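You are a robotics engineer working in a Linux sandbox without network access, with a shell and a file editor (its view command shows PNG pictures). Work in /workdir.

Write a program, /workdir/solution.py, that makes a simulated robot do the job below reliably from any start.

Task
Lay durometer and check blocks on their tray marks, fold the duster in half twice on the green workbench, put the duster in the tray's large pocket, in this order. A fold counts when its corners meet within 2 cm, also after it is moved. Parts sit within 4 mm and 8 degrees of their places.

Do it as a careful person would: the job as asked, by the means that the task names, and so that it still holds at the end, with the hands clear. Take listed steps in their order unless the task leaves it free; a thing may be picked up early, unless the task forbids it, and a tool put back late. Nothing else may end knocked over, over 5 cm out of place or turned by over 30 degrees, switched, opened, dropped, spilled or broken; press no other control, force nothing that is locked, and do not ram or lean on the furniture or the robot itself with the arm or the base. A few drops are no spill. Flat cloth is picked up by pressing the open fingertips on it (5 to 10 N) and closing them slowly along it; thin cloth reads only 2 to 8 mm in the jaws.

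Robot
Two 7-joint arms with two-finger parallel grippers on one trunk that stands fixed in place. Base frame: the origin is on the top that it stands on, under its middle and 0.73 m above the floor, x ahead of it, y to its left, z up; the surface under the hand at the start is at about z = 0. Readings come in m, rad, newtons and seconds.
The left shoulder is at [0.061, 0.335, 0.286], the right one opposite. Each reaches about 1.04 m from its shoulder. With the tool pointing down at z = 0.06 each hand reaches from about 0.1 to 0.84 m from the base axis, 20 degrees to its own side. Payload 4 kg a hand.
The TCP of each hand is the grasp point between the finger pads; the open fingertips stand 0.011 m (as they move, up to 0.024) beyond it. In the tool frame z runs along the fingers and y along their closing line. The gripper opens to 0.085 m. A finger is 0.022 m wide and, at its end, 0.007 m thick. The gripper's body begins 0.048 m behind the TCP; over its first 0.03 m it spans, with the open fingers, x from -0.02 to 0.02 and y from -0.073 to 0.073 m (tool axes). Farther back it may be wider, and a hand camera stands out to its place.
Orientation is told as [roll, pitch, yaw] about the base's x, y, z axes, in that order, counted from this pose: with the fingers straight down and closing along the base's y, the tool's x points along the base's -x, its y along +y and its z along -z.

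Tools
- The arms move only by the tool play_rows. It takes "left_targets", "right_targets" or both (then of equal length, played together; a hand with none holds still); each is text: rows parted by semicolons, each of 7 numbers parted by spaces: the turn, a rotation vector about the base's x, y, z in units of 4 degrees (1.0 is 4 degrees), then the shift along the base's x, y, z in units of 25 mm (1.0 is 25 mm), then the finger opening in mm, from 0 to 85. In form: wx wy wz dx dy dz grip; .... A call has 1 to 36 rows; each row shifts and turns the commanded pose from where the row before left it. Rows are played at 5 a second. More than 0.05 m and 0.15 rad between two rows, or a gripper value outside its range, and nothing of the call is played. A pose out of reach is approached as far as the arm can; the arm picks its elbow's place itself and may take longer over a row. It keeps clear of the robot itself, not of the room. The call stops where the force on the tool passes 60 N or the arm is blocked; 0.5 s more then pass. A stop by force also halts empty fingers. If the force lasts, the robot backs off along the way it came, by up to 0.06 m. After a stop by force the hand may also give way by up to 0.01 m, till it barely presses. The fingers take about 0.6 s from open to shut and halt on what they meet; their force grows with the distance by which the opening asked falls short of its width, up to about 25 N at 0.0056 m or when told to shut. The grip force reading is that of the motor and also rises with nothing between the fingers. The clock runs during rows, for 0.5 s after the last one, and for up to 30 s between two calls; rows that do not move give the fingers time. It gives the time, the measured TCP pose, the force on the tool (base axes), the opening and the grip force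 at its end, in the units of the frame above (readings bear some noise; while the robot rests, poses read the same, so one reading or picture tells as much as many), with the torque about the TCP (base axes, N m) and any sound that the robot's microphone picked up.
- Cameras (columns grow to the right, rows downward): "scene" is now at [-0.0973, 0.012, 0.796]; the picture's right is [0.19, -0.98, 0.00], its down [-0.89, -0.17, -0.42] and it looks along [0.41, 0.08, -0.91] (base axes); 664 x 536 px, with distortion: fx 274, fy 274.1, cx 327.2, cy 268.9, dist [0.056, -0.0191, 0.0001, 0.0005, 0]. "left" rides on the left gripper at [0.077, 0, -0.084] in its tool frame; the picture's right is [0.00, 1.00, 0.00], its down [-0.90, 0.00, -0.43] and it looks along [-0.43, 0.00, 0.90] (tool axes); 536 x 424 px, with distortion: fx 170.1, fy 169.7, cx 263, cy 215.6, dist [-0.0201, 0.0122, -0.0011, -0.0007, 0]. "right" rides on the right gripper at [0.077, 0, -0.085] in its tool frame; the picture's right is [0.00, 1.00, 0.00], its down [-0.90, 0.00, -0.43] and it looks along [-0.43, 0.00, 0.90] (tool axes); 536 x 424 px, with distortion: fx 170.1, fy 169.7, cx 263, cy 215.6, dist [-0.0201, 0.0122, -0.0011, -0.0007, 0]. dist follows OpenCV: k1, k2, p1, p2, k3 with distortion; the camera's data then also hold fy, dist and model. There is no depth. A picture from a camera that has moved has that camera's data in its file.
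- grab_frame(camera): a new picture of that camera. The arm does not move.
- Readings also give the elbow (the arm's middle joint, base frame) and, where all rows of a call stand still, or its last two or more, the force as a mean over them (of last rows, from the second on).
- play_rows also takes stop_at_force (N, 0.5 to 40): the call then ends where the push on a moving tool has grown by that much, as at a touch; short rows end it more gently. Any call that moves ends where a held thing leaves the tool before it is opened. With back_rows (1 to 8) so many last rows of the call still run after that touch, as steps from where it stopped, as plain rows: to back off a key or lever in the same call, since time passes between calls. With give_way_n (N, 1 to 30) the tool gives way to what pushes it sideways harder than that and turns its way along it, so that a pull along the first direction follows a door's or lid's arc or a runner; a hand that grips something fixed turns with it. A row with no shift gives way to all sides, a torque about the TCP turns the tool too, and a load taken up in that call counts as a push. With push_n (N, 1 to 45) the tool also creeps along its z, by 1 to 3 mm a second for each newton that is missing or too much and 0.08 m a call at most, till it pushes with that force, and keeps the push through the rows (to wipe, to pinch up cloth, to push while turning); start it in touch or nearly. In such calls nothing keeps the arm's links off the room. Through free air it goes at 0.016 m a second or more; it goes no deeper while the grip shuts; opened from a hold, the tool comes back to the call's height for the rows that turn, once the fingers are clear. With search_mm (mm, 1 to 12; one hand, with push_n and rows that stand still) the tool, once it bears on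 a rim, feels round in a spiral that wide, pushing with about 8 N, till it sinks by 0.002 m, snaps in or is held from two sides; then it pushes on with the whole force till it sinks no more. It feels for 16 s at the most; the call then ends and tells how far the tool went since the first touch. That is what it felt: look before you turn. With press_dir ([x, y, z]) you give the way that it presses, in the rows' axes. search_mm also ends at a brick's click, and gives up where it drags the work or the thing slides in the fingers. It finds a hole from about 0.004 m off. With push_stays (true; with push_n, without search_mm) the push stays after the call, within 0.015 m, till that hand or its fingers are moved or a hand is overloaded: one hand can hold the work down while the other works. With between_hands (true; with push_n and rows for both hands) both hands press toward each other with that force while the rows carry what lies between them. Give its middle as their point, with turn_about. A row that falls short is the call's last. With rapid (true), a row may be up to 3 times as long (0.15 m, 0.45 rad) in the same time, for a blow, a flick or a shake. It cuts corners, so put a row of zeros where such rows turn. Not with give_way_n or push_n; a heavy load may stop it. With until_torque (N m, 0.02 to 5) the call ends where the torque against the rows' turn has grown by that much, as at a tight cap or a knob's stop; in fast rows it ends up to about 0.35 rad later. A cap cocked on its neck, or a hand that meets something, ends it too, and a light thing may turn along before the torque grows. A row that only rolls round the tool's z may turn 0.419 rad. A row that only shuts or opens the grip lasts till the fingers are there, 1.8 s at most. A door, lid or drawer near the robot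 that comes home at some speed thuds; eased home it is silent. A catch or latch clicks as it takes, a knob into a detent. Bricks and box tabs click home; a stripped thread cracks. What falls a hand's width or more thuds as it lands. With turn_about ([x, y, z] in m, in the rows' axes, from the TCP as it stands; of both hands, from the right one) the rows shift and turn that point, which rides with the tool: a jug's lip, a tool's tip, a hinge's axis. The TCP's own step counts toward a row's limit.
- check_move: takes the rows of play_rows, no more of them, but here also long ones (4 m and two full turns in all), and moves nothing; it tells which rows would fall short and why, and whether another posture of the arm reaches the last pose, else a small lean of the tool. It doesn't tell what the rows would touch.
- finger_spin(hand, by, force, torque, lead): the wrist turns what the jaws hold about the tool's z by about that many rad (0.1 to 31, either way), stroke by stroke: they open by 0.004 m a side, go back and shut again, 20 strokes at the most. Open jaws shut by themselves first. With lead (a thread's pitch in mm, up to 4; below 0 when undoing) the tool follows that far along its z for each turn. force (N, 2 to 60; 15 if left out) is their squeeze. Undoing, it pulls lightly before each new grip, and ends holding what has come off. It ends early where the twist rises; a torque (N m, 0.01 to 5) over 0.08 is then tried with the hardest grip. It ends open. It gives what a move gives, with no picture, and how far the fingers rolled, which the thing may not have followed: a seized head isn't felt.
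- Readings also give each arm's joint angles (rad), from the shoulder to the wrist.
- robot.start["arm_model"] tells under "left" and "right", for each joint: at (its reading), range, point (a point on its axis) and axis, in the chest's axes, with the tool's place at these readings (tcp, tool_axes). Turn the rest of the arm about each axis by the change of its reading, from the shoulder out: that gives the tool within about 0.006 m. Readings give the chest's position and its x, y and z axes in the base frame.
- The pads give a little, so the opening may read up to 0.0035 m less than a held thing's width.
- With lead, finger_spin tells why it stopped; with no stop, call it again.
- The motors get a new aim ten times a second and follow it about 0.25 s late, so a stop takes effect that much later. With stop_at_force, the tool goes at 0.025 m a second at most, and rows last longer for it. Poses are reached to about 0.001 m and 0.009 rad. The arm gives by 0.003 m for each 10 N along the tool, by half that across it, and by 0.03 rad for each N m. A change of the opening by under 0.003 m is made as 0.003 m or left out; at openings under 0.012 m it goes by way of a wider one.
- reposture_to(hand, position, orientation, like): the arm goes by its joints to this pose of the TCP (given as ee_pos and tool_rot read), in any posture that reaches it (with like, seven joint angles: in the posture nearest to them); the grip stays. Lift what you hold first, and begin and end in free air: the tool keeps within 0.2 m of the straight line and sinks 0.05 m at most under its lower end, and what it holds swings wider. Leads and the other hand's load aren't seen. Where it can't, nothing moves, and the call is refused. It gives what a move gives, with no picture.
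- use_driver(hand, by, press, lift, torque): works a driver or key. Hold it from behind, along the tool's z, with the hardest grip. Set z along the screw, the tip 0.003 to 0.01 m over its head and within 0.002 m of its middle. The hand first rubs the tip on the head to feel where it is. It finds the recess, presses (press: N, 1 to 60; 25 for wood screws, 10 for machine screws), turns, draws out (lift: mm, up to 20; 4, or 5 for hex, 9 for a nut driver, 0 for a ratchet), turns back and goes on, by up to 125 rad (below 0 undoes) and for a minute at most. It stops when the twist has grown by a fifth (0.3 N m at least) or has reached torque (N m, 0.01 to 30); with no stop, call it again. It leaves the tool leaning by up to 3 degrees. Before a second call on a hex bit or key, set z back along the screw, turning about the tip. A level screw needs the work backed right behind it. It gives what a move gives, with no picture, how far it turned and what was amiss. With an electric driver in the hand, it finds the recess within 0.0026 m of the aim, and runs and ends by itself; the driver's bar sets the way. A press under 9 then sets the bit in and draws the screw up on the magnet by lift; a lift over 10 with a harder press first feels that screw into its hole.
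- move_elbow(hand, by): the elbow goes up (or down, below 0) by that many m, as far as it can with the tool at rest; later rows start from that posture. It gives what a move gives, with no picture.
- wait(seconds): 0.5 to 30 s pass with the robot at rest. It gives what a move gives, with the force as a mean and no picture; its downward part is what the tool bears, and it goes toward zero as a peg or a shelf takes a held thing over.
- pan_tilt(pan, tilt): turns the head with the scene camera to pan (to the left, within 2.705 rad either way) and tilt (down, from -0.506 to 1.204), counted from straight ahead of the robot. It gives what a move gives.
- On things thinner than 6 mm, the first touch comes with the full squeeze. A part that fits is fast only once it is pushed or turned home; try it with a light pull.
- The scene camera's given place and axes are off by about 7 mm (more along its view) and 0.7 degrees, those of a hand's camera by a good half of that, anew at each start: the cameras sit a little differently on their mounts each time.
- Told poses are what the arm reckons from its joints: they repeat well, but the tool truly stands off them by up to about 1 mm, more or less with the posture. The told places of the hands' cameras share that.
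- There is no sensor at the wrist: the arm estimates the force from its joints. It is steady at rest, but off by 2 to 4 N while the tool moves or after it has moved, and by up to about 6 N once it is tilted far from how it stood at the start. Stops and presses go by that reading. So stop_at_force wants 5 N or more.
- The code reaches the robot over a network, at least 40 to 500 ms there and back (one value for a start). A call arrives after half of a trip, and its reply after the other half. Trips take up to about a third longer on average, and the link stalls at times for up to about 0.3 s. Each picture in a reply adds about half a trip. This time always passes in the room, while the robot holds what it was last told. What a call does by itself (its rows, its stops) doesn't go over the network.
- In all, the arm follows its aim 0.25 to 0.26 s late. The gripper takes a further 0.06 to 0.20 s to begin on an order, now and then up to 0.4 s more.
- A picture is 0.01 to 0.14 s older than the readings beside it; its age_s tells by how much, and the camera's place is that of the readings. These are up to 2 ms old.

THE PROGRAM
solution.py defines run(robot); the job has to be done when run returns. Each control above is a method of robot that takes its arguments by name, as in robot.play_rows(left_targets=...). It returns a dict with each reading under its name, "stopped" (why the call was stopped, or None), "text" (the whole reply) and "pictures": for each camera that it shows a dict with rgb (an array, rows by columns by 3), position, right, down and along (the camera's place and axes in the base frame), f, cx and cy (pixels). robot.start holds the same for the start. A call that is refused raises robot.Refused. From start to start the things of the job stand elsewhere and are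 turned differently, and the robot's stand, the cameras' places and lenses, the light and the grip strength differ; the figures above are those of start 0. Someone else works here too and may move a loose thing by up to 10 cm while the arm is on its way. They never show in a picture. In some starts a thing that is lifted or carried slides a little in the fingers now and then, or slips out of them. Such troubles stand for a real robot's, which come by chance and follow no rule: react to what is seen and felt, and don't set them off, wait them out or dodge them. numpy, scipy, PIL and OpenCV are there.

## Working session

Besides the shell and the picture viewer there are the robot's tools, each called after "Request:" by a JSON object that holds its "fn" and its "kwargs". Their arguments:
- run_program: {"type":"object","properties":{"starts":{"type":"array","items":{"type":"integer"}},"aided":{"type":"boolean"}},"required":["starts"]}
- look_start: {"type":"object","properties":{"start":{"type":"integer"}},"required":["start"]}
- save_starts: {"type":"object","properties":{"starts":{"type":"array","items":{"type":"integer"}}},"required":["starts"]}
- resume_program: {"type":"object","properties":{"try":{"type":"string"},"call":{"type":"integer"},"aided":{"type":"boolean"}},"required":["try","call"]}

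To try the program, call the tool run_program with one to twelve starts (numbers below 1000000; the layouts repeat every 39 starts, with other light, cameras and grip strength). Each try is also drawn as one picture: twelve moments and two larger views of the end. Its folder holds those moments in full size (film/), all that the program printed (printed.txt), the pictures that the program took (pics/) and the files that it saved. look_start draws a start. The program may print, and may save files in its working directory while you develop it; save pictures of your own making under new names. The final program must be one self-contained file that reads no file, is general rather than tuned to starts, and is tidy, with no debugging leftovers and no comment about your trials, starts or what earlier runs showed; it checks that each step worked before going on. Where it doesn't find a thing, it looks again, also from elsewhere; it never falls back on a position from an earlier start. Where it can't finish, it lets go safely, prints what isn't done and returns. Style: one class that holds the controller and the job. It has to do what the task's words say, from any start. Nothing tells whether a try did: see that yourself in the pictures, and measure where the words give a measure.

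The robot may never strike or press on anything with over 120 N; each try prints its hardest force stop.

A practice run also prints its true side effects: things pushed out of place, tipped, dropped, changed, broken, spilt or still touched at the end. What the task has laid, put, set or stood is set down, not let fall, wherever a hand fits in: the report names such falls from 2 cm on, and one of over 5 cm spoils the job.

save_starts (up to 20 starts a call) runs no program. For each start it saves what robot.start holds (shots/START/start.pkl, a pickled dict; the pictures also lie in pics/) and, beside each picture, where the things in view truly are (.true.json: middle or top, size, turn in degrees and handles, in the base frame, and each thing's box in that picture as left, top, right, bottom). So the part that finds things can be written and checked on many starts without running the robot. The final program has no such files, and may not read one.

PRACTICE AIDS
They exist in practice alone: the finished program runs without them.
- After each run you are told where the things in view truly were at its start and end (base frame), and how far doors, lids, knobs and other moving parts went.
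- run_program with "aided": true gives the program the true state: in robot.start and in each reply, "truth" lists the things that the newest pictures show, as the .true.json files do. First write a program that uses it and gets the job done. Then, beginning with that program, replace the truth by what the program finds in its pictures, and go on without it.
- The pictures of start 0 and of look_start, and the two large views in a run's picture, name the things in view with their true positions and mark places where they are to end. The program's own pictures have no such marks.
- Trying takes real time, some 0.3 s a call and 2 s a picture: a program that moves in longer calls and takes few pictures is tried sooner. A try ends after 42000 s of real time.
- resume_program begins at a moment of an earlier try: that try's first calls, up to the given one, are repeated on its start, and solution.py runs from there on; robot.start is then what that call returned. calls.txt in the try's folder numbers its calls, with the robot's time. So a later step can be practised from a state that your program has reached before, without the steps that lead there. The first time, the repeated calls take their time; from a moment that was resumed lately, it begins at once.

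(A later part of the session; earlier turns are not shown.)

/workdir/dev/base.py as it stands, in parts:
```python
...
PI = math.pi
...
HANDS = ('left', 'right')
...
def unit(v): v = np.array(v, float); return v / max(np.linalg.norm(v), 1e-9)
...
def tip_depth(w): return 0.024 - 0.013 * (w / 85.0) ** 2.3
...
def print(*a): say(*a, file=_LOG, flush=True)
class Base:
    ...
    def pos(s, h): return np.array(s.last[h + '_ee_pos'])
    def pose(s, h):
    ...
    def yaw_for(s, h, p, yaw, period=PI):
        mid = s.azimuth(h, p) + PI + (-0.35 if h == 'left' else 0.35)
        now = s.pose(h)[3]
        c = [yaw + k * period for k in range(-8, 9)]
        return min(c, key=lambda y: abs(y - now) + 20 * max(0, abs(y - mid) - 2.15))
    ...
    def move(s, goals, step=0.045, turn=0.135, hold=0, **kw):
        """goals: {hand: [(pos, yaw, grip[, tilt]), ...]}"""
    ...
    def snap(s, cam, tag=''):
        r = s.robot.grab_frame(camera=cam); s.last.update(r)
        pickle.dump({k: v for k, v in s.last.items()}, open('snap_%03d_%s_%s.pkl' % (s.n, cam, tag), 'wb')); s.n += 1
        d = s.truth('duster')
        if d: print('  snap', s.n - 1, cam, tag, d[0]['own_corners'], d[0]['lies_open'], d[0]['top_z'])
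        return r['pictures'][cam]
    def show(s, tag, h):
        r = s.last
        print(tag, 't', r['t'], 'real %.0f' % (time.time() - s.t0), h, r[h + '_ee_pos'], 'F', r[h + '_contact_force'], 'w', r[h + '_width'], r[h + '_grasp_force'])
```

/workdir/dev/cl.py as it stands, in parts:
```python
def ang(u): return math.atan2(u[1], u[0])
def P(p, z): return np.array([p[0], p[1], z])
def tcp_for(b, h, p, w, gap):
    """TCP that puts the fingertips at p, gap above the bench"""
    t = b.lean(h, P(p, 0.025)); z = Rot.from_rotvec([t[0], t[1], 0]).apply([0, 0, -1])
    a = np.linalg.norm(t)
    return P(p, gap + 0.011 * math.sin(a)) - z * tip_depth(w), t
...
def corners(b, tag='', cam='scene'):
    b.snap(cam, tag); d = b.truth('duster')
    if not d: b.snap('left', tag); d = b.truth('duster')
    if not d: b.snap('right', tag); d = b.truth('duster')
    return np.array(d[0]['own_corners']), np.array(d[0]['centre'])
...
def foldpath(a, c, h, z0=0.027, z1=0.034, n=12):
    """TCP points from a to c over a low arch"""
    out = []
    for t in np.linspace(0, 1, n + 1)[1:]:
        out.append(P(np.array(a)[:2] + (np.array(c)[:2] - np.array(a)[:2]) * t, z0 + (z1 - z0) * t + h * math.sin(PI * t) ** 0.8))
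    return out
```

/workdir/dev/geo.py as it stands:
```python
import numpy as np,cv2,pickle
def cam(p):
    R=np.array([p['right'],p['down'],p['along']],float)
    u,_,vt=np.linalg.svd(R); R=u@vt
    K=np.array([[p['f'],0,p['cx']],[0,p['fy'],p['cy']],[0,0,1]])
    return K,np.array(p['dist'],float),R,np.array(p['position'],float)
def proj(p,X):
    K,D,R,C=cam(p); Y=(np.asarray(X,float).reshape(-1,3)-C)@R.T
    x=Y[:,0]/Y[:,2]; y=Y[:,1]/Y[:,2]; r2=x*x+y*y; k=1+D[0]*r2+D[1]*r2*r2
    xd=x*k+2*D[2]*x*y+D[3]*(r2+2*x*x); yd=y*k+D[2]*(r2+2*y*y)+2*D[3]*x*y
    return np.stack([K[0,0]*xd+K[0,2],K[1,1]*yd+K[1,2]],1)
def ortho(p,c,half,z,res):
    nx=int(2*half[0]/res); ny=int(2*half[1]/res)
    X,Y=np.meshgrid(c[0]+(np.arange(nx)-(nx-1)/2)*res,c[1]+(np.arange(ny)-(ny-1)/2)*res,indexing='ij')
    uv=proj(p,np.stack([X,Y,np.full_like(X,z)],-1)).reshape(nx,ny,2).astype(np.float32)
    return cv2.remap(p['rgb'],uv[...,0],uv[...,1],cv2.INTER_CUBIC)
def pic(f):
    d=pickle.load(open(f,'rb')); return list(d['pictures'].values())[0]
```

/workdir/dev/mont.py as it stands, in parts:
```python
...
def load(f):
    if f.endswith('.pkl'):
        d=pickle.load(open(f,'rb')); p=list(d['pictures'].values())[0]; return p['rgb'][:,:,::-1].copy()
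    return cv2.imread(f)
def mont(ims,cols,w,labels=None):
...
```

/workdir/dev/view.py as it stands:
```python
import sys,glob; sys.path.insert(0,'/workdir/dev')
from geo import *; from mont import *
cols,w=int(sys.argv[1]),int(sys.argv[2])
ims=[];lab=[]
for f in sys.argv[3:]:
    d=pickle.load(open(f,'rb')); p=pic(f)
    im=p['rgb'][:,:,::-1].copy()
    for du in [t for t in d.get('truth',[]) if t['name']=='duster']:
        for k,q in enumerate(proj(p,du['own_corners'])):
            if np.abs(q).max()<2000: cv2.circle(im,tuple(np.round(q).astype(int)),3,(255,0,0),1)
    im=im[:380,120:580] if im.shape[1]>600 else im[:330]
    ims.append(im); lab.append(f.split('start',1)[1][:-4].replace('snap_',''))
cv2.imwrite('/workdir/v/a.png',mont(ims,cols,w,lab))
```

```bash
cd /workdir; python3 - <<'E'
import pickle,numpy as np
s=pickle.load(open('shots/0/start.pkl','rb'))
for h in('left','right'):
    m=s['arm_model'][h]
    print(h,m if not isinstance(m,dict) else {k:v for k,v in m.items()})
print([k for k in s])
E
```

```text
left {'at': [0.20508, 0.43895, -0.50073, 1.51669, 0.21712, 1.24285, 2.40489], 'range': [[-3.05433, 3.05433], [-2.19911, 2.19911], [-3.05433, 3.05433], [0.03491, 2.53073], [-3.05433, 3.05433], [-2.04204, 2.04204], [-3.05433, 3.05433]], 'point': [[0.06, 0.33, -0.1283], [0.0611, 0.3353, 0.0], [0.1499, 0.3233, 0.1905], [0.2336, 0.3002, 0.3822], [0.3759, 0.1628, 0.3162], [0.4501, 0.0954, 0.2819], [0.4498, 0.0954, 0.1145]], 'axis': [[0.0, 0.0, -1.0], [0.2036, 0.9791, 0.0], [0.416, -0.0865, 0.9052], [0.6041, 0.7704, -0.204], [0.7012, -0.6355, -0.3232], [0.6714, 0.7411, -0.0002], [-0.001, 0.0007, -1.0]], 'slides': [False, False, False, False, False, False, False], 'tcp': [0.4496, 0.0955, -0.0276], 'tool_axes': [[-1.0, -0.0005, 0.001], [-0.0005, 1.0, 0.0007],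 [-0.001, 0.0007, -1.0]]}
right {'at': [-0.7381, 0.64926, -1.47288, 1.57254, 0.64717, 1.50936, 2.38587], 'range': [[-3.05433, 3.05433], [-2.19911, 2.19911], [-3.05433, 3.05433], [0.03491, 2.53073], [-3.05433, 3.05433], [-2.04204, 2.04204], [-3.05433, 3.05433]], 'point': [[0.06, -0.33, -0.1283], [0.0564, -0.334, 0.0], [0.1462, -0.4243, 0.1676], [0.237, -0.506, 0.339], [0.385, -0.3594, 0.3303], [0.4619, -0.2868, 0.3239], [0.4619, -0.2866, 0.1564]], 'axis': [[0.0, 0.0, 1.0], [0.6728, 0.7398, 0.0], [-0.4472, 0.4067, -0.7966], [-0.5208, 0.6057, 0.6016], [-0.7264, -0.6846, 0.0604], [-0.6859, 0.7277, -0.0003], [-0.001, -0.0005, 1.0]], 'slides': [False, False, False, False, False, False, False], 'tcp': [0.4621, -0.2865, 0.0144], 'tool_axes': [[-1.0, 0.0, -0.001], [0.0, 1.0, 0.0005], [0.001, 0.0005, -1.0]]}
['stopped', 'text', 't', 'left_ee_pos', 'left_tool_rot', 'left_contact_force', 'left_wrist_torque', 'left_width', 'left_grasp_force', 'left_joint angles', 'left_elbow', 'right_ee_pos', 'right_tool_rot', 'right_contact_force', 'right_wrist_torque', 'right_width', 'right_grasp_force', 'right_joint angles', 'right_elbow', 'chest position', 'chest axes', 'head pan, tilt', 'pictures', 'arm_model']
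```

```bash
cd /workdir; cat > dev/e7.py <<'E'
def pinch2(b, spec, w=40, gap=-0.0005, above=0.06, n=2):
    g = {}
    for h, (p, y) in spec.items():
        q, t = tcp_for(b, h, p, w, 0.008)
        g[h] = [(P(q, above), y, w, t), (q, y, w, t)]
    b.move(g, step=[0.045, 0.03])
    g = {}
    for h, (p, an) in spec.items():
        g[h] = [(tcp_for(b, h, p, ww, gap)[0], None, ww, tcp_for(b, h, p, ww, gap)[1]) for ww in [w] + list(np.linspace(w, 0, n + 1)[1:])]
    b.move(g)
    for h in spec: b.show('  pinch', h)
def run(robot):
    b = Base(robot); b.grip = {h: 0 for h in HANDS}
    C, m = corners(b, 'begin')
    s = {'left': -1, 'right': 1}
    goal = {'left': C[2][:2] + [0.008, -0.009], 'right': C[3][:2] + [0.008, 0.009]}
    y0 = {h: b.pose(h)[3] for h in HANDS}; print(y0)
    b.move({h: [(p, y0[h] + s[h] * PI / 2 * min(1, (i + 1) / 11), None) for i, p in enumerate(foldpath(b.pos(h), goal[h], 0.11, z1=0.03))] for h in HANDS}, turn=0.148)
    corners(b, 'over', 'left'); b.snap('right', 'over')
    b.move({h: [(None, None, 30), (b.pos(h) + [0, 0, 0.02], None, 30), (b.pos(h) + [0, 0, 0.12], None, 30)] for h in HANDS}, step=0.03)
    C, m = corners(b, 'fold1', 'left'); b.snap('right', 'fold1')
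    print('gaps', (C[1] - C[2]).round(3), (C[0] - C[3]).round(3))
    b.move({'left': ([0.48, 0.1, 0.15], PI, 40), 'right': ([0.28, -0.15, 0.12], 0, 40)})
    b.snap('right', 'fold1'); b.snap('left', 'fold1')
    ye = min(C[0][1], C[3][1]); xn = max(C[0][0], C[3][0])
    p = {'right': np.array([xn + 0.014, ye + 0.014]), 'left': np.array([xn + 0.125, ye + 0.014])}
    pinch2(b, {'right': (p['right'], 0), 'left': (p['left'], PI)})
    corners(b, 'pinch2', 'right'); b.snap('left', 'pinch2')
    yg = (C[1][1] + C[2][1]) / 2 - 0.01
    b.move({h: [(q, None, None) for q in foldpath(b.pos(h), [p[h][0], yg], 0.11, z1=0.034)] for h in HANDS})
    corners(b, 'over2', 'right'); b.snap('scene', 'over2')
    b.move({h: [(None, None, 30), (b.pos(h) + [0, 0, 0.02], None, 30), (b.pos(h) + [0, -0.05, 0.12], None, 30)] for h in HANDS}, step=0.03)
    C, m = corners(b, 'fold2', 'right'); b.snap('left', 'fold2')
E
cat dev/base.py dev/cl.py dev/e7.py > solution.py
```

```text
(no output)
```

Request:
{"fn": "resume_program", "kwargs": {"try": "008_start1", "call": 18, "aided": true}}

```text
start 1: the program ran to its end; ended at 70 s after 21 calls; force stops 0; side effects: none; picture: runs/010_start1/film.png
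truly, at the start (base frame, m): dial durometer middle [0.224, -0.268, 0.012], turned -125.0 degrees; check block middle [0.483, -0.281, 0.01], turned 13.0 degrees; check block middle [0.556, -0.268, 0.01], turned -35.0 degrees; check block middle [0.372, -0.202, 0.01], turned 148.0 degrees; duster middle [0.405, -0.043, 0.018], its own corners [[0.502, -0.046, 0.021], [0.406, 0.041, 0.001], [0.3, 0.073, 0.001], [0.411, -0.181, 0.001]], 36% lying open; green workbench top [0.27, 0.083, 0.0], turned 90.0 degrees; tray's large pocket top [0.367, 0.345, 0.008], turned 90.0 degrees; wooden kit tray middle [0.41, 0.345, 0.015], turned 90.0 degrees
truly, at the end (base frame, m): dial durometer middle [0.224, -0.268, 0.012], turned -125.0 degrees; check block middle [0.483, -0.281, 0.01], turned 13.0 degrees; check block middle [0.556, -0.268, 0.01], turned -35.0 degrees; check block middle [0.368, -0.207, 0.01], turned 163.0 degrees; duster middle [0.314, 0.002, 0.008], its own corners [[0.211, -0.031, 0.005], [0.26, 0.127, 0.014], [0.253, 0.14, 0.001], [0.221, -0.028, 0.002]], 36% lying open; green workbench top [0.27, 0.083, 0.0], turned 90.0 degrees; tray's large pocket top [0.367, 0.345, 0.008], turned 90.0 degrees; wooden kit tray middle [0.41, 0.345, 0.015], turned 90.0 degrees
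```

```bash
cd /workdir/runs; cat 010_start1/log.txt; python3 ../dev/view.py 4 400 010_start1/snap*.pkl
```

```text
  snap 0 scene begin [[0.571, -0.144, 0.007], [0.569, 0.167, 0.006], [0.262, 0.164, 0.001], [0.263, -0.165, 0.001]] 0.96 0.018
{'left': np.float64(2.35500300000925), 'right': np.float64(3.9271853071795864)}
  snap 1 left over [[0.27, -0.155, 0.006], [0.271, 0.155, 0.005], [0.255, 0.16, 0.001], [0.244, -0.17, 0.001]] 0.5 0.017
  snap 2 right over [[0.27, -0.155, 0.006], [0.271, 0.155, 0.005], [0.255, 0.16, 0.001], [0.244, -0.17, 0.001]] 0.5 0.017
  snap 3 left fold1 [[0.255, -0.167, 0.011], [0.261, 0.144, 0.014], [0.254, 0.156, 0.001], [0.244, -0.172, 0.001]] 0.49 0.014
  snap 4 right fold1 [[0.255, -0.167, 0.011], [0.261, 0.144, 0.014], [0.254, 0.156, 0.001], [0.244, -0.172, 0.001]] 0.49 0.014
gaps [ 0.007 -0.012  0.013] [0.011 0.005 0.01 ]
  snap 5 right fold1 [[0.255, -0.167, 0.011], [0.261, 0.144, 0.014], [0.254, 0.156, 0.001], [0.244, -0.172, 0.001]] 0.49 0.014
  snap 6 left fold1 [[0.255, -0.167, 0.011], [0.261, 0.144, 0.014], [0.254, 0.156, 0.001], [0.244, -0.172, 0.001]] 0.49 0.014
  short left [ 0.004 -0.001  0.006  0.002 -0.01  -0.005] goal [ 0.38  -0.158  0.03   3.142 -0.    -0.   ] [0.937, 0.929, -0.086, 1.311, 0.086, 0.895, -1.044]
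  pinch t 66.0 real 91 right [0.2695, -0.157, 0.0259] F [1.1, 0.9, 5.4] w 0.0028 29.4
  pinch t 66.0 real 91 left [0.377, -0.1591, 0.025] F [-3.3, 2.7, 10.6] w 0.0 23.8
  snap 7 right pinch2 [[0.261, -0.157, 0.027], [0.259, 0.124, 0.014], [0.252, 0.137, 0.001], [0.251, -0.157, 0.008]] 0.47 0.027
  snap 8 left pinch2 [[0.261, -0.157, 0.027], [0.259, 0.124, 0.014], [0.252, 0.137, 0.001], [0.251, -0.157, 0.008]] 0.47 0.027
  short left [-0.003 -0.148  0.1    0.002 -0.002  0.   ] goal [ 0.38   0.14   0.034  3.136 -0.    -0.   ] [0.737, 0.559, -0.113, 1.705, 0.075, 0.881, -0.878]
  short right [ 0.    -0.174  0.101  0.    -0.002  0.   ] goal [ 0.269  0.14   0.034 -0.003  0.    -0.   ] [1.874, 0.885, 1.557, 2.066, -0.949, 1.255, -3.06]
  snap 9 right over2 [[0.261, -0.034, 0.136], [0.26, 0.127, 0.014], [0.253, 0.14, 0.001], [0.251, -0.034, 0.118]] 0.32 0.136
  snap 10 scene over2 [[0.261, -0.034, 0.136], [0.26, 0.127, 0.014], [0.253, 0.14, 0.001], [0.25, -0.034, 0.118]] 0.33 0.136
  short left [-0.     0.05  -0.101  0.     0.     0.   ] goal [ 0.377 -0.058  0.254  3.138 -0.    -0.   ] [0.738, 0.531, -0.115, 1.679, 0.072, 0.937, -0.876]
  short right [-0.     0.05  -0.119  0.001 -0.002  0.   ] goal [ 0.269 -0.084  0.255 -0.003  0.    -0.   ] [1.876, 0.885, 1.559, 2.065, -0.948, 1.257, -3.061]
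  snap 11 right fold2 [[0.211, -0.031, 0.006], [0.26, 0.127, 0.014], [0.253, 0.14, 0.001], [0.221, -0.028, 0.002]] 0.36 0.041
  snap 12 left fold2 [[0.211, -0.031, 0.005], [0.26, 0.127, 0.014], [0.253, 0.14, 0.001], [0.221, -0.028, 0.002]] 0.36 0.041
```

View /workdir/v/a.png

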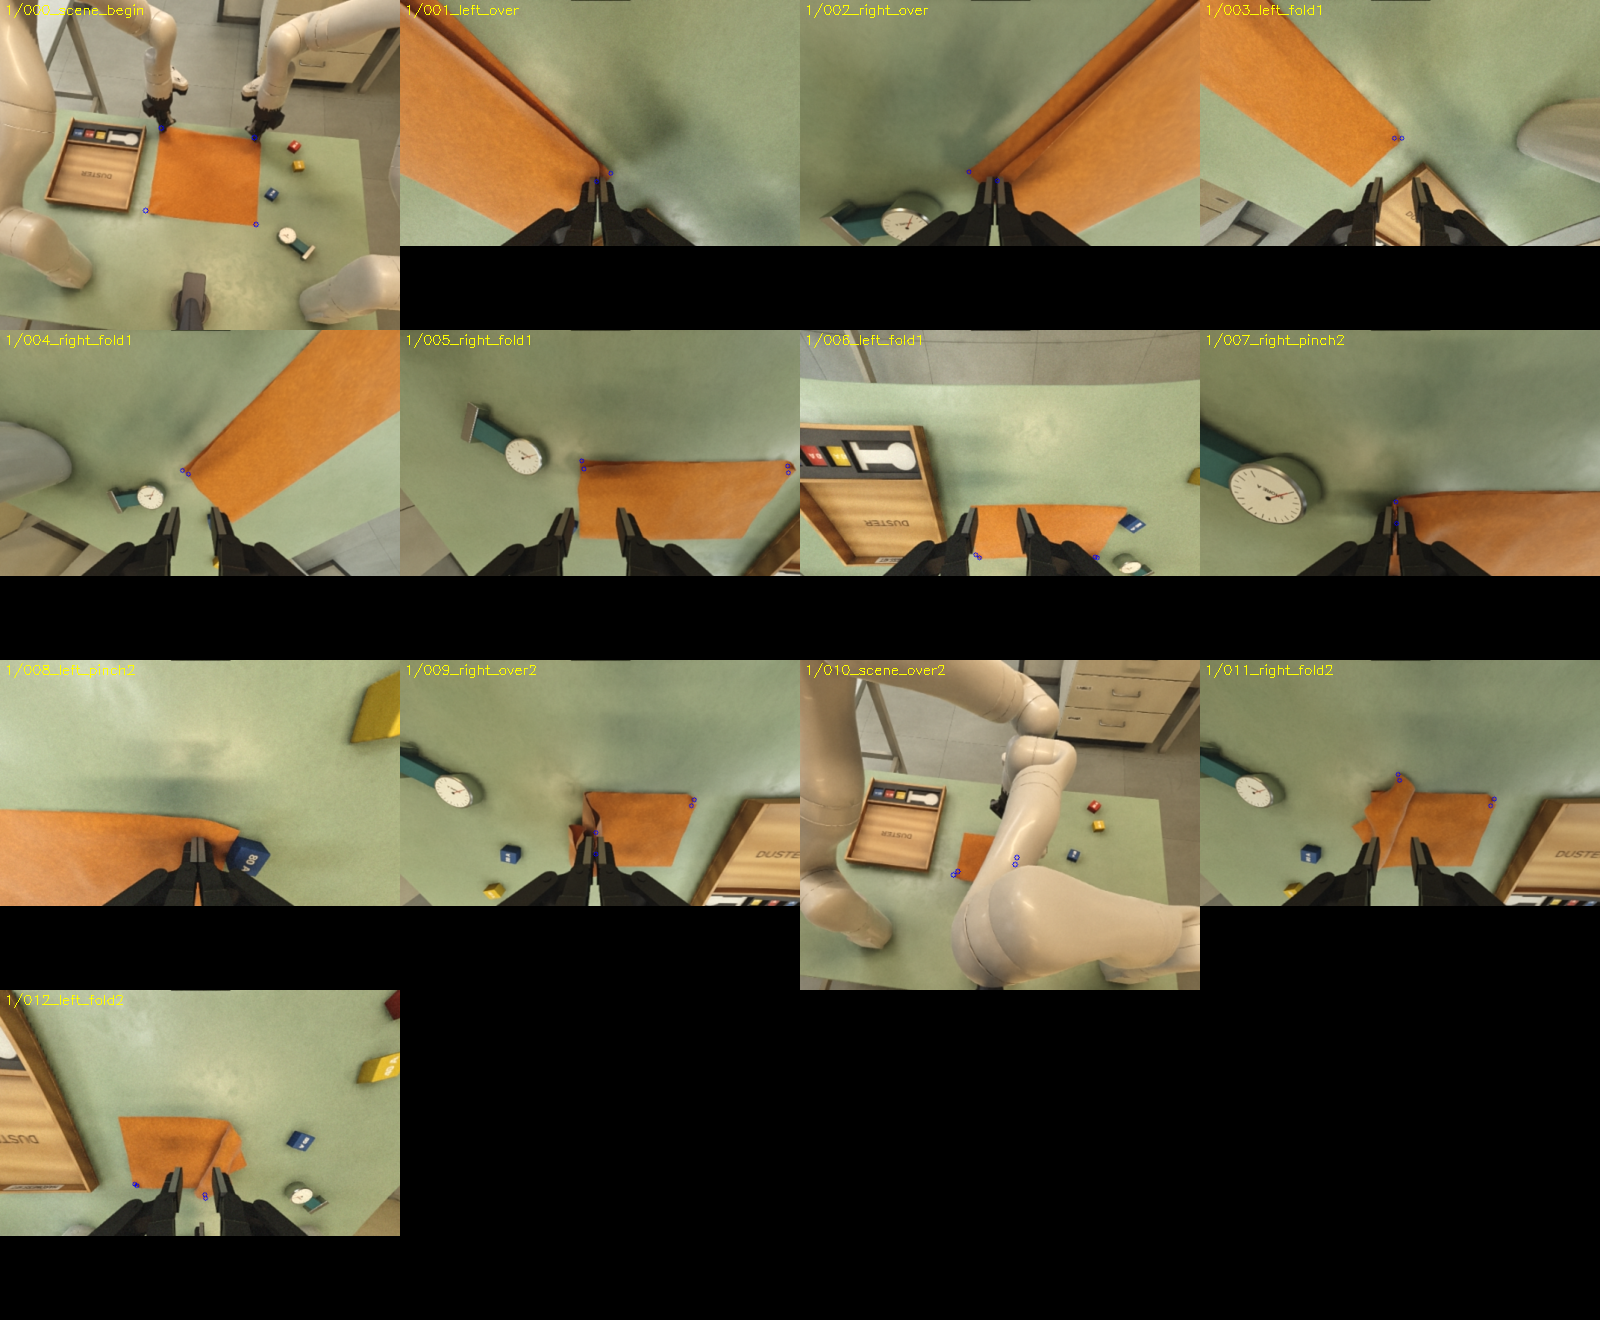

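```bash
cd /workdir/runs; cat > ../dev/zoom.py <<'E'
import sys; sys.path.insert(0,'/workdir/dev')
from geo import *; from mont import *
# zoom.py cols width half file:corner ...
cols,w,half=int(sys.argv[1]),int(sys.argv[2]),int(sys.argv[3])
ims=[];lab=[]
for a in sys.argv[4:]:
    f,k=a.split(':'); d=pickle.load(open(f,'rb')); p=pic(f)
    C=np.array([t for t in d['truth'] if t['name']=='duster'][0]['own_corners']); Q=proj(p,C); q=Q[int(k)]
    s=w/2/half
    M=np.array([[s,0,w/2-s*q[0]],[0,s,w/2-s*q[1]]])
    im=cv2.warpAffine(p['rgb'][:,:,::-1],M,(w,w),flags=cv2.INTER_CUBIC)
    for c in Q:
        c=M@[*c,1]
        if np.abs(c).max()<3000: cv2.circle(im,tuple(np.round(c).astype(int)),2,(255,0,0),-1)
    ims.append(im); lab.append(f.split('snap_')[1][:-4])
cv2.imwrite('/workdir/v/a.png',mont(ims,cols,w,lab))
E
python3 ../dev/zoom.py 4 360 45 010_start1/snap_001*:1 010_start1/snap_003*:1 2>/dev/null; python3 ../dev/zoom.py 4 360 45 $(ls 010_start1/snap_001*):1 $(ls 010_start1/snap_003*):1 $(ls 010_start1/snap_009*):1 $(ls 010_start1/snap_012*):1 $(ls 010_start1/snap_002*):0 $(ls 010_start1/snap_004*):0 $(ls 010_start1/snap_005*):0 $(ls 010_start1/snap_007*):0
```

```text
(no output)
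```

View /workdir/v/a.png

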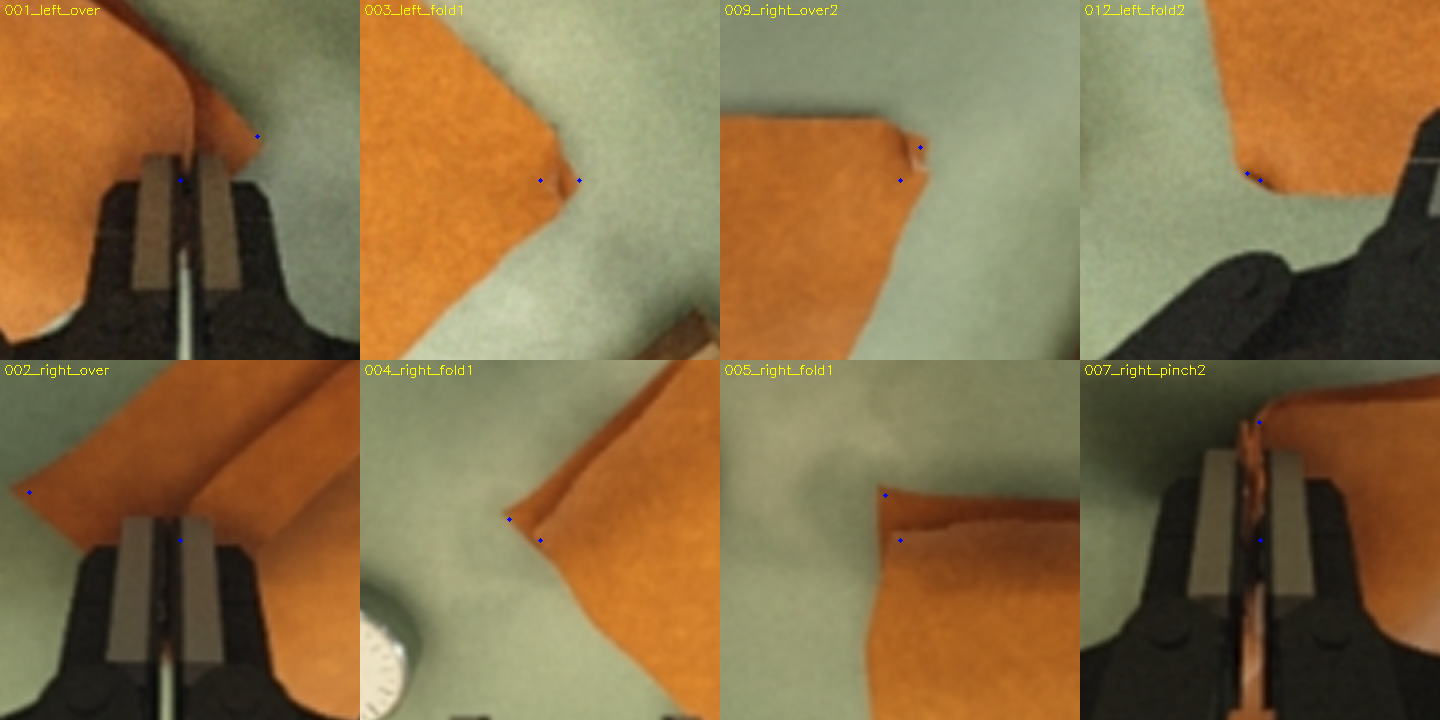

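```bash
cd /workdir; python3 - <<'E'
s=open('dev/e7.py').read()
s=s[:s.index('def run')]
s+='''def tri(a, c, h, z0=0.027, z1=0.03, n=12):
    return [P(np.array(a)[:2] + (np.array(c)[:2] - np.array(a)[:2]) * t, z0 + (z1 - z0) * t + h * (0.6 * math.sin(PI * t) + 0.4 * (1 - abs(2 * t - 1)))) for t in np.linspace(0, 1, n + 1)[1:]]
def run(robot):
    b = Base(robot); b.grip = {h: 0 for h in HANDS}
    C, m = corners(b, 'begin')
    s = {'left': -1, 'right': 1}
    goal = {'left': C[2][:2] + [0.008, -0.009], 'right': C[3][:2] + [0.008, 0.009]}
    y0 = {h: b.pose(h)[3] for h in HANDS}
    b.move({h: [(p, y0[h] + s[h] * PI / 2 * min(1, (i + 1) / 11), None) for i, p in enumerate(tri(b.pos(h), goal[h], 0.14))] for h in HANDS}, turn=0.148)
    corners(b, 'over', 'left')
    b.move({h: [(None, None, 30), (b.pos(h) + [0, 0, 0.02], None, 30), (b.pos(h) + [0, 0, 0.12], None, 30)] for h in HANDS}, step=0.03)
    C, m = corners(b, 'fold1', 'left')
    print('gaps', (C[1] - C[2]).round(3), (C[0] - C[3]).round(3))
    b.move({'left': ([0.45, 0.16, 0.15], PI, 40), 'right': ([0.28, 0.12, 0.12], 2 * PI, 40)})
    ye = max(C[1][1], C[2][1]); xn = max(C[1][0], C[2][0])
    p = {'right': np.array([xn + 0.012, ye - 0.015]), 'left': np.array([xn + 0.135, ye - 0.015])}
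    pinch2(b, {'right': (p['right'], 2 * PI), 'left': (p['left'], PI)})
    C, m = corners(b, 'pinch2', 'right'); b.snap('left', 'pinch2')
    yg = (C[0][1] + C[3][1]) / 2 + 0.012; dx = (C[0][0] + C[3][0] - C[1][0] - C[2][0]) / 2
    b.move({h: [(q, None, None) for q in tri(b.pos(h), [p[h][0] + dx, yg], 0.14, z1=0.034)] for h in HANDS})
    corners(b, 'over2', 'right'); b.snap('left', 'over2')
    b.move({h: [(None, None, 30), (b.pos(h) + [0, 0, 0.02], None, 30), (b.pos(h) + [0, 0.05, 0.12], None, 30)] for h in HANDS}, step=0.03)
    C, m = corners(b, 'fold2', 'right'); b.snap('left', 'fold2')
    b.move({'right': ([0.35, -0.4, 0.25], None, None), 'left': ([0.3, -0.1, 0.15], None, 50)})
    c = C[:, :2].min(0); u = unit([1, 1])
    pinch2(b, {'left': (c + 0.022 * u, 0.75 * PI)}, 50, gap=0.001)
    corners(b, 'pinch3', 'left')
    q = b.pos('left')
    b.move({'left': [(q + [0.03, 0.03, 0.08], None, None), (q + [0.08, 0.08, 0.28], None, None)]}, step=0.03, hold=2)
    corners(b, 'lift')
    T = np.array([0.367, 0.345]) - 0.0825 * np.array([1, 1])
    b.move({'left': [(P(T, 0.3), None, None)]}, step=0.03)
    b.move({'left': [(P(T - 0.01 * u, 0.29), -0.25 * PI, None)]}, hold=3)
    corners(b, 'carry'); b.snap('left', 'carry')
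    b.move({'left': [(P(T + d * u, z), None, None) for d, z in [(0.0, 0.25), (0.04, 0.215), (0.2, 0.055), (0.22, 0.04)]]}, step=0.03)
    corners(b, 'in', 'left')
    b.move({'left': [(None, None, 25), (b.pos('left') + [0, 0, 0.02], None, 25), (b.pos('left') + [-0.05, -0.05, 0.15], None, 25)]}, step=0.03)
    corners(b, 'end', 'left')
'''
open('dev/e8.py','w').write(s)
E
cat dev/base.py dev/cl.py dev/e8.py > solution.py
```

```text
(no output)
```

Request:
{"fn": "resume_program", "kwargs": {"try": "008_start1", "call": 18, "aided": true}}

```text
start 1: the program ran to its end; ended at 100 s after 30 calls; force stops 0; side effects: none; picture: runs/011_start1/film.png
truly, at the start (base frame, m): dial durometer middle [0.224, -0.268, 0.012], turned -125.0 degrees; check block middle [0.483, -0.281, 0.01], turned 13.0 degrees; check block middle [0.556, -0.268, 0.01], turned -35.0 degrees; check block middle [0.372, -0.202, 0.01], turned 148.0 degrees; duster middle [0.405, -0.043, 0.018], its own corners [[0.502, -0.046, 0.021], [0.406, 0.041, 0.001], [0.3, 0.073, 0.001], [0.411, -0.181, 0.001]], 36% lying open; green workbench top [0.27, 0.083, 0.0], turned 90.0 degrees; tray's large pocket top [0.367, 0.345, 0.008], turned 90.0 degrees; wooden kit tray middle [0.41, 0.345, 0.015], turned 90.0 degrees
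truly, at the end (base frame, m): dial durometer middle [0.224, -0.268, 0.012], turned -125.0 degrees; check block middle [0.483, -0.281, 0.01], turned 13.0 degrees; check block middle [0.556, -0.268, 0.01], turned -35.0 degrees; check block middle [0.372, -0.202, 0.01], turned 148.0 degrees; duster middle [0.344, 0.327, 0.023], its own corners [[0.446, 0.438, 0.009], [0.463, 0.448, 0.023], [0.276, 0.21, 0.043], [0.199, 0.325, 0.001]], 32% lying open; green workbench top [0.27, 0.083, 0.0], turned 90.0 degrees; tray's large pocket top [0.367, 0.345, 0.008], turned 90.0 degrees; wooden kit tray middle [0.41, 0.345, 0.015], turned 90.0 degrees
```

```bash
cd /workdir/runs; cat 011_start1/log.txt; python3 ../dev/view.py 4 400 011_start1/snap*.pkl
```

```text
  snap 0 scene begin [[0.571, -0.144, 0.007], [0.569, 0.167, 0.006], [0.262, 0.164, 0.001], [0.263, -0.165, 0.001]] 0.96 0.018
  snap 1 left over [[0.27, -0.155, 0.005], [0.271, 0.155, 0.005], [0.255, 0.161, 0.001], [0.244, -0.169, 0.001]] 0.5 0.017
  snap 2 left fold1 [[0.254, -0.168, 0.01], [0.261, 0.143, 0.015], [0.257, 0.158, 0.001], [0.244, -0.172, 0.001]] 0.49 0.015
gaps [ 0.004 -0.015  0.014] [0.01  0.004 0.009]
  pinch t 64.0 real 118 right [0.2738, 0.1433, 0.0259] F [0.6, 0.7, 3.0] w 0.0028 6.2
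  pinch t 64.0 real 118 left [0.3959, 0.1427, 0.0256] F [-2.3, -3.2, 4.7] w 0.0037 29.7
  snap 3 right pinch2 [[0.248, -0.148, 0.009], [0.258, 0.144, 0.014], [0.26, 0.177, 0.001], [0.238, -0.151, 0.001]] 0.48 0.021
  snap 4 left pinch2 [[0.248, -0.148, 0.009], [0.258, 0.144, 0.014], [0.26, 0.177, 0.001], [0.238, -0.151, 0.001]] 0.48 0.021
  snap 5 right over2 [[0.246, -0.151, 0.005], [0.241, -0.138, 0.02], [0.332, -0.045, 0.011], [0.238, -0.153, 0.001]] 0.24 0.038
  snap 6 left over2 [[0.246, -0.151, 0.005], [0.241, -0.138, 0.02], [0.333, -0.046, 0.012], [0.238, -0.153, 0.001]] 0.24 0.038
  snap 7 right fold2 [[0.246, -0.151, 0.002], [0.236, -0.157, 0.009], [0.329, -0.044, 0.007], [0.238, -0.153, 0.001]] 0.26 0.037
  snap 8 left fold2 [[0.246, -0.151, 0.002], [0.236, -0.157, 0.009], [0.329, -0.044, 0.007], [0.238, -0.153, 0.001]] 0.26 0.037
  pinch t 79.8 real 202 left [0.2519, -0.1416, 0.0263] F [-2.9, -1.0, 1.4] w 0.0019 29.9
  snap 9 left pinch3 [[0.255, -0.145, 0.005], [0.256, -0.147, 0.015], [0.307, -0.062, 0.007], [0.231, -0.163, 0.007]] 0.24 0.038
  snap 10 scene lift [[0.335, -0.066, 0.284], [0.336, -0.067, 0.295], [0.462, -0.089, 0.043], [0.235, -0.117, 0.001]] 0.14 0.312
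  snap 11 scene carry [[0.275, 0.257, 0.271], [0.274, 0.259, 0.279], [0.257, 0.172, 0.026], [0.193, 0.315, 0.001]] 0.13 0.3
  snap 12 left carry [[0.275, 0.257, 0.271], [0.274, 0.259, 0.279], [0.257, 0.172, 0.026], [0.193, 0.315, 0.001]] 0.13 0.3
  snap 13 left in [[0.439, 0.419, 0.02], [0.437, 0.421, 0.028], [0.276, 0.21, 0.043], [0.199, 0.325, 0.001]] 0.3 0.052
  snap 14 left end [[0.446, 0.438, 0.009], [0.463, 0.448, 0.023], [0.276, 0.21, 0.043], [0.199, 0.325, 0.001]] 0.32 0.052
```

View /workdir/v/a.png

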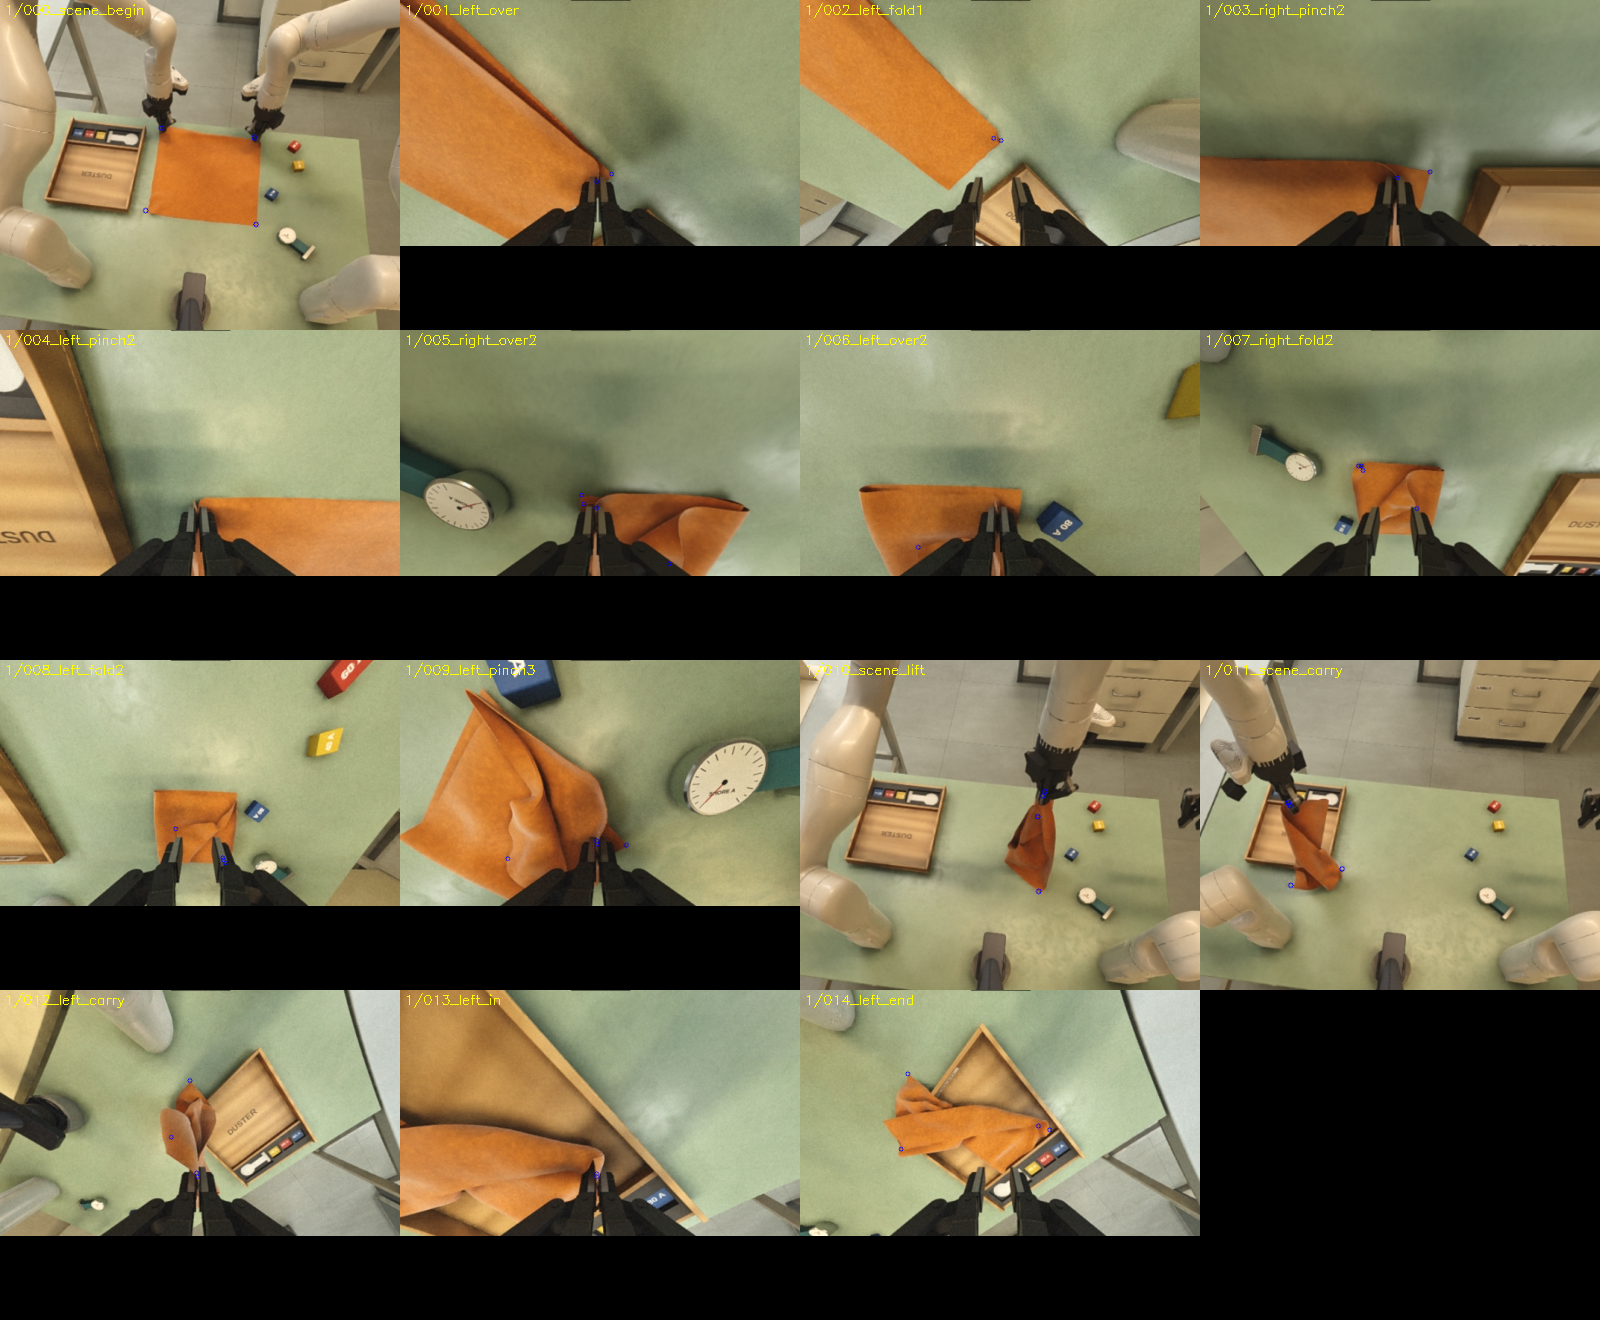

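```bash
cd /workdir; head -26 runs/011_start1/calls.txt | tail -9; cat >> dev/cl.py <<'E'
def scoop(b, spec, w=40, tilt=0.0, press=0.002, share=0.5, T=0.0024, n=6, above=0.06):
    """spec {hand: (outer finger's inner face at start, inward unit, yaw)}"""
    def at(h, ww, lift):
        p, u, y = spec[h]; u = np.array(u); W = ww / 1000
        c = np.array(p) + u * ((w / 1000 - W) * share + W / 2)
        t = np.array([u[1], -u[0]]) * tilt
        z = Rot.from_rotvec([t[0], t[1], 0]).apply([0, 0, -1])
        gap = max((W / 2 + 0.007) * math.sin(tilt), T - W / 2 * math.sin(tilt))
        return (P(c, gap + lift) - z * tip_depth(ww), y, ww, t)
    b.move({h: [at(h, w, above), at(h, w, 0.006)] for h in spec}, step=[0.045, 0.03])
    b.move({h: [at(h, w, -press)] * 2 for h in spec})
    for h in spec: b.show('  down ', h)
    b.move({h: [at(h, ww, -press) for ww in np.linspace(w, 0, n + 1)[1:]] for h in spec})
    for h in spec: b.show('  scoop', h)
E
cat > dev/e9.py <<'E'
def run(robot):
    b = Base(robot); b.grip = {h: 30 for h in HANDS}
    b.move({'right': ([0.35, -0.4, 0.25], None, None), 'left': ([0.3, 0.1, 0.12], PI / 2, 40)})
    V = [(0, .003, .5, 40), (4, .0015, .5, 40), (4, .003, 1., 40), (7, .002, .5, 40), (4, .002, 0., 40), (0, .006, .5, 40), (7, .002, 1., 40)]
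    for k, (ti, pr, sh, w) in enumerate(V):
        C, m = corners(b, 'pre', 'left') if k == 0 else (C, m)
        e = unit((C[3] - C[2])[:2]); u = np.array([-e[1], e[0]])
        p = C[2][:2] + e * (0.04 + 0.042 * k) - u * 0.004
        print(k, ti, pr, sh, w)
        scoop(b, {'left': (p, u, b.yaw_for('left', p, ang(u) - PI / 2))}, w, math.radians(ti), pr, sh, above=0.03)
        q = b.pos('left')
        b.move({'left': (q + [0, 0, 0.04], None, None)}); b.show('  up', 'left'); b.snap('left', 'v%d' % k)
        b.move({'left': [(q + [*(-0.02 * u), 0.004], None, None), (None, None, 40), (b.pos('left') + [0, 0, 0.02], None, 40)]})
        r = robot.grab_frame(camera='left'); C = np.array([t for t in r['truth'] if t['name'] == 'duster'][0]['own_corners'])
E
cat dev/base.py dev/cl.py dev/e9.py > solution.py
```

```text
18 46.0 s play_rows
19 46.1 s grab_frame
20 49.2 s play_rows
21 49.3 s grab_frame
22 52.2 s play_rows
23 52.2 s grab_frame
24 56.4 s play_rows
25 58.0 s play_rows
26 64.0 s play_rows
```

Request:
{"fn": "resume_program", "kwargs": {"try": "011_start1", "call": 22, "aided": true}}

```text
start 1: the program ran to its end; ended at 115 s after 51 calls; force stops 0; side effects: none; picture: runs/012_start1/film.png
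truly, at the start (base frame, m): dial durometer middle [0.224, -0.268, 0.012], turned -125.0 degrees; check block middle [0.483, -0.281, 0.01], turned 13.0 degrees; check block middle [0.556, -0.268, 0.01], turned -35.0 degrees; check block middle [0.372, -0.202, 0.01], turned 148.0 degrees; duster middle [0.405, -0.043, 0.018], its own corners [[0.502, -0.046, 0.021], [0.406, 0.041, 0.001], [0.3, 0.073, 0.001], [0.411, -0.181, 0.001]], 36% lying open; green workbench top [0.27, 0.083, 0.0], turned 90.0 degrees; tray's large pocket top [0.367, 0.345, 0.008], turned 90.0 degrees; wooden kit tray middle [0.41, 0.345, 0.015], turned 90.0 degrees
truly, at the end (base frame, m): dial durometer middle [0.224, -0.268, 0.012], turned -125.0 degrees; check block middle [0.483, -0.281, 0.01], turned 13.0 degrees; check block middle [0.556, -0.268, 0.01], turned -35.0 degrees; check block middle [0.372, -0.202, 0.01], turned 148.0 degrees; duster middle [0.249, 0.008, 0.003], its own corners [[0.16, -0.139, 0.001], [0.19, 0.162, 0.014], [0.185, 0.171, 0.001], [0.177, -0.147, 0.001]], 48% lying open; green workbench top [0.27, 0.083, 0.0], turned 90.0 degrees; tray's large pocket top [0.367, 0.345, 0.008], turned 90.0 degrees; stapler arm middle [-0.19, -0.229, 0.051], turned to -0.0 degrees (shut 0.0, open 9.0); stapler middle [-0.19, -0.23, 0.026], turned 100.0 degrees
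truly, parts that move: stapler arm turns from 0 (shut) to 9 (open) degrees: -0 at the start, -0 to -0 on the way, -0 at the end
```

```bash
cd /workdir/runs; cut -c1-130 012_start1/log.txt | grep -v snap; cat > ../dev/jaw.py <<'E'
import sys; sys.path.insert(0,'/workdir/dev')
from geo import *; from mont import *
cols,w=int(sys.argv[1]),int(sys.argv[2])
ims=[pic(f)['rgb'][160:310,163:363,::-1] for f in sys.argv[3:]]
cv2.imwrite('/workdir/v/a.png',mont(ims,cols,w,[f.split('start',1)[1][:-4].replace('snap_','') for f in sys.argv[3:]]))
E
python3 ../dev/jaw.py 4 400 012_start1/snap*.pkl
```

```text
0 0 0.003 0.5 40
  down  t 56.6 real 12 left [0.2721, 0.1165, 0.024] F [-2.9, 0.8, 4.7] w 0.04 0.2
  scoop t 63.5 real 85 left [0.2714, 0.1165, 0.0257] F [-4.5, -0.7, 12.1] w 0.0056 5.2
  short left [ 0.     0.002 -0.005  0.    -0.004  0.002] goal [ 0.271  0.116  0.066  1.532 -0.    -0.   ] [0.454, 0.503, -0.428, 2
  up t 64.8 real 99 left [0.2714, 0.1181, 0.0608] F [-3.6, 0.0, -1.7] w 0.0015 29.7
1 4 0.0015 0.5 40
  down  t 68.9 real 126 left [0.2505, 0.0834, 0.0242] F [-2.4, 0.2, 5.1] w 0.04 1.5
  scoop t 71.7 real 155 left [0.2515, 0.0828, 0.0253] F [-2.5, -0.3, 5.1] w 0.0025 29.1
  up t 72.6 real 165 left [0.2504, 0.0835, 0.0627] F [-2.4, -1.0, -1.9] w 0.0025 30.1
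2 4 0.003 1.0 40
  down  t 76.8 real 197 left [0.2099, 0.0222, 0.0237] F [-4.5, -0.7, 9.7] w 0.0412 1.6
  scoop t 78.6 real 214 left [0.2306, 0.0229, 0.0251] F [-7.3, -1.0, 11.9] w 0.0059 4.3
stopped stopped in row 1 (left hand): the held thing left the tool; the commanded pose is now the measured one
  short left [ 0.     0.002 -0.005 -0.     0.003  0.004] goal [ 0.231  0.023  0.065  1.674 -0.    -0.   ] [0.731, 0.574, -0.442, 2
  up t 79.5 real 222 left [0.2307, 0.0246, 0.0602] F [-2.9, -2.6, -3.3] w 0.0 23.8
3 7 0.002 0.5 40
  down  t 83.6 real 242 left [0.215, -0.0141, 0.0252] F [-2.1, -1.6, 3.4] w 0.04 0.3
  scoop t 85.8 real 259 left [0.2164, -0.0156, 0.0252] F [-3.6, -2.5, 5.9] w 0.0009 29.7
  up t 86.7 real 269 left [0.2158, -0.014, 0.062] F [-2.0, -2.3, -2.4] w 0.0003 29.5
4 4 0.002 0.0 40
  down  t 90.6 real 288 left [0.2128, -0.0415, 0.0238] F [-1.8, -1.3, 5.6] w 0.0409 0.2
  scoop t 92.3 real 311 left [0.1935, -0.0435, 0.0254] F [2.0, -1.6, 4.4] w 0.0 24.6
stopped stopped in row 1 (left hand): the held thing left the tool; the commanded pose is now the measured one
  up t 93.1 real 319 left [0.1922, -0.0423, 0.0618] F [-2.7, -2.1, -3.6] w 0.0 23.9
5 0 0.006 0.5 40
  short left [ 0.    -0.001  0.005 -0.005 -0.004 -0.012] goal [ 0.205 -0.084  0.018  1.593  0.    -0.   ] [0.963, 0.77, -0.414, 1.
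  down  t 97.3 real 341 left [0.2048, -0.0845, 0.0232] F [-1.2, -3.2, 10.9] w 0.0409 2.1
  short left [ 0.003 -0.002  0.005  0.004 -0.003 -0.004] goal [ 0.205 -0.084  0.02   1.593  0.    -0.   ] [0.946, 0.77, -0.424, 1.
  scoop t 104.6 real 417 left [0.2076, -0.0855, 0.0256] F [1.1, -3.3, 18.9] w 0.0065 3.3
  short left [-0.004  0.003 -0.01  -0.003  0.007  0.014] goal [ 0.208 -0.086  0.066  1.597 -0.    -0.   ] [0.902, 0.719, -0.482, 1
  up t 105.9 real 430 left [0.2039, -0.0824, 0.0554] F [-2.7, -0.8, -1.9] w 0.0019 29.6
6 7 0.002 1.0 40
  down  t 110.0 real 458 left [0.1818, -0.1219, 0.0261] F [-2.2, -1.5, 6.5] w 0.0403 1.1
  scoop t 111.8 real 474 left [0.2022, -0.1237, 0.0258] F [-5.2, -1.4, 7.7] w 0.0019 30.0
  short left [ 0.001  0.002 -0.005  0.006  0.005 -0.   ] goal [ 0.202 -0.124  0.066  1.52  -0.    -0.   ] [0.951, 0.766, -0.494, 1
  up t 112.5 real 482 left [0.203, -0.122, 0.0611] F [-2.2, -1.4, -3.9] w 0.0019 30.0
```

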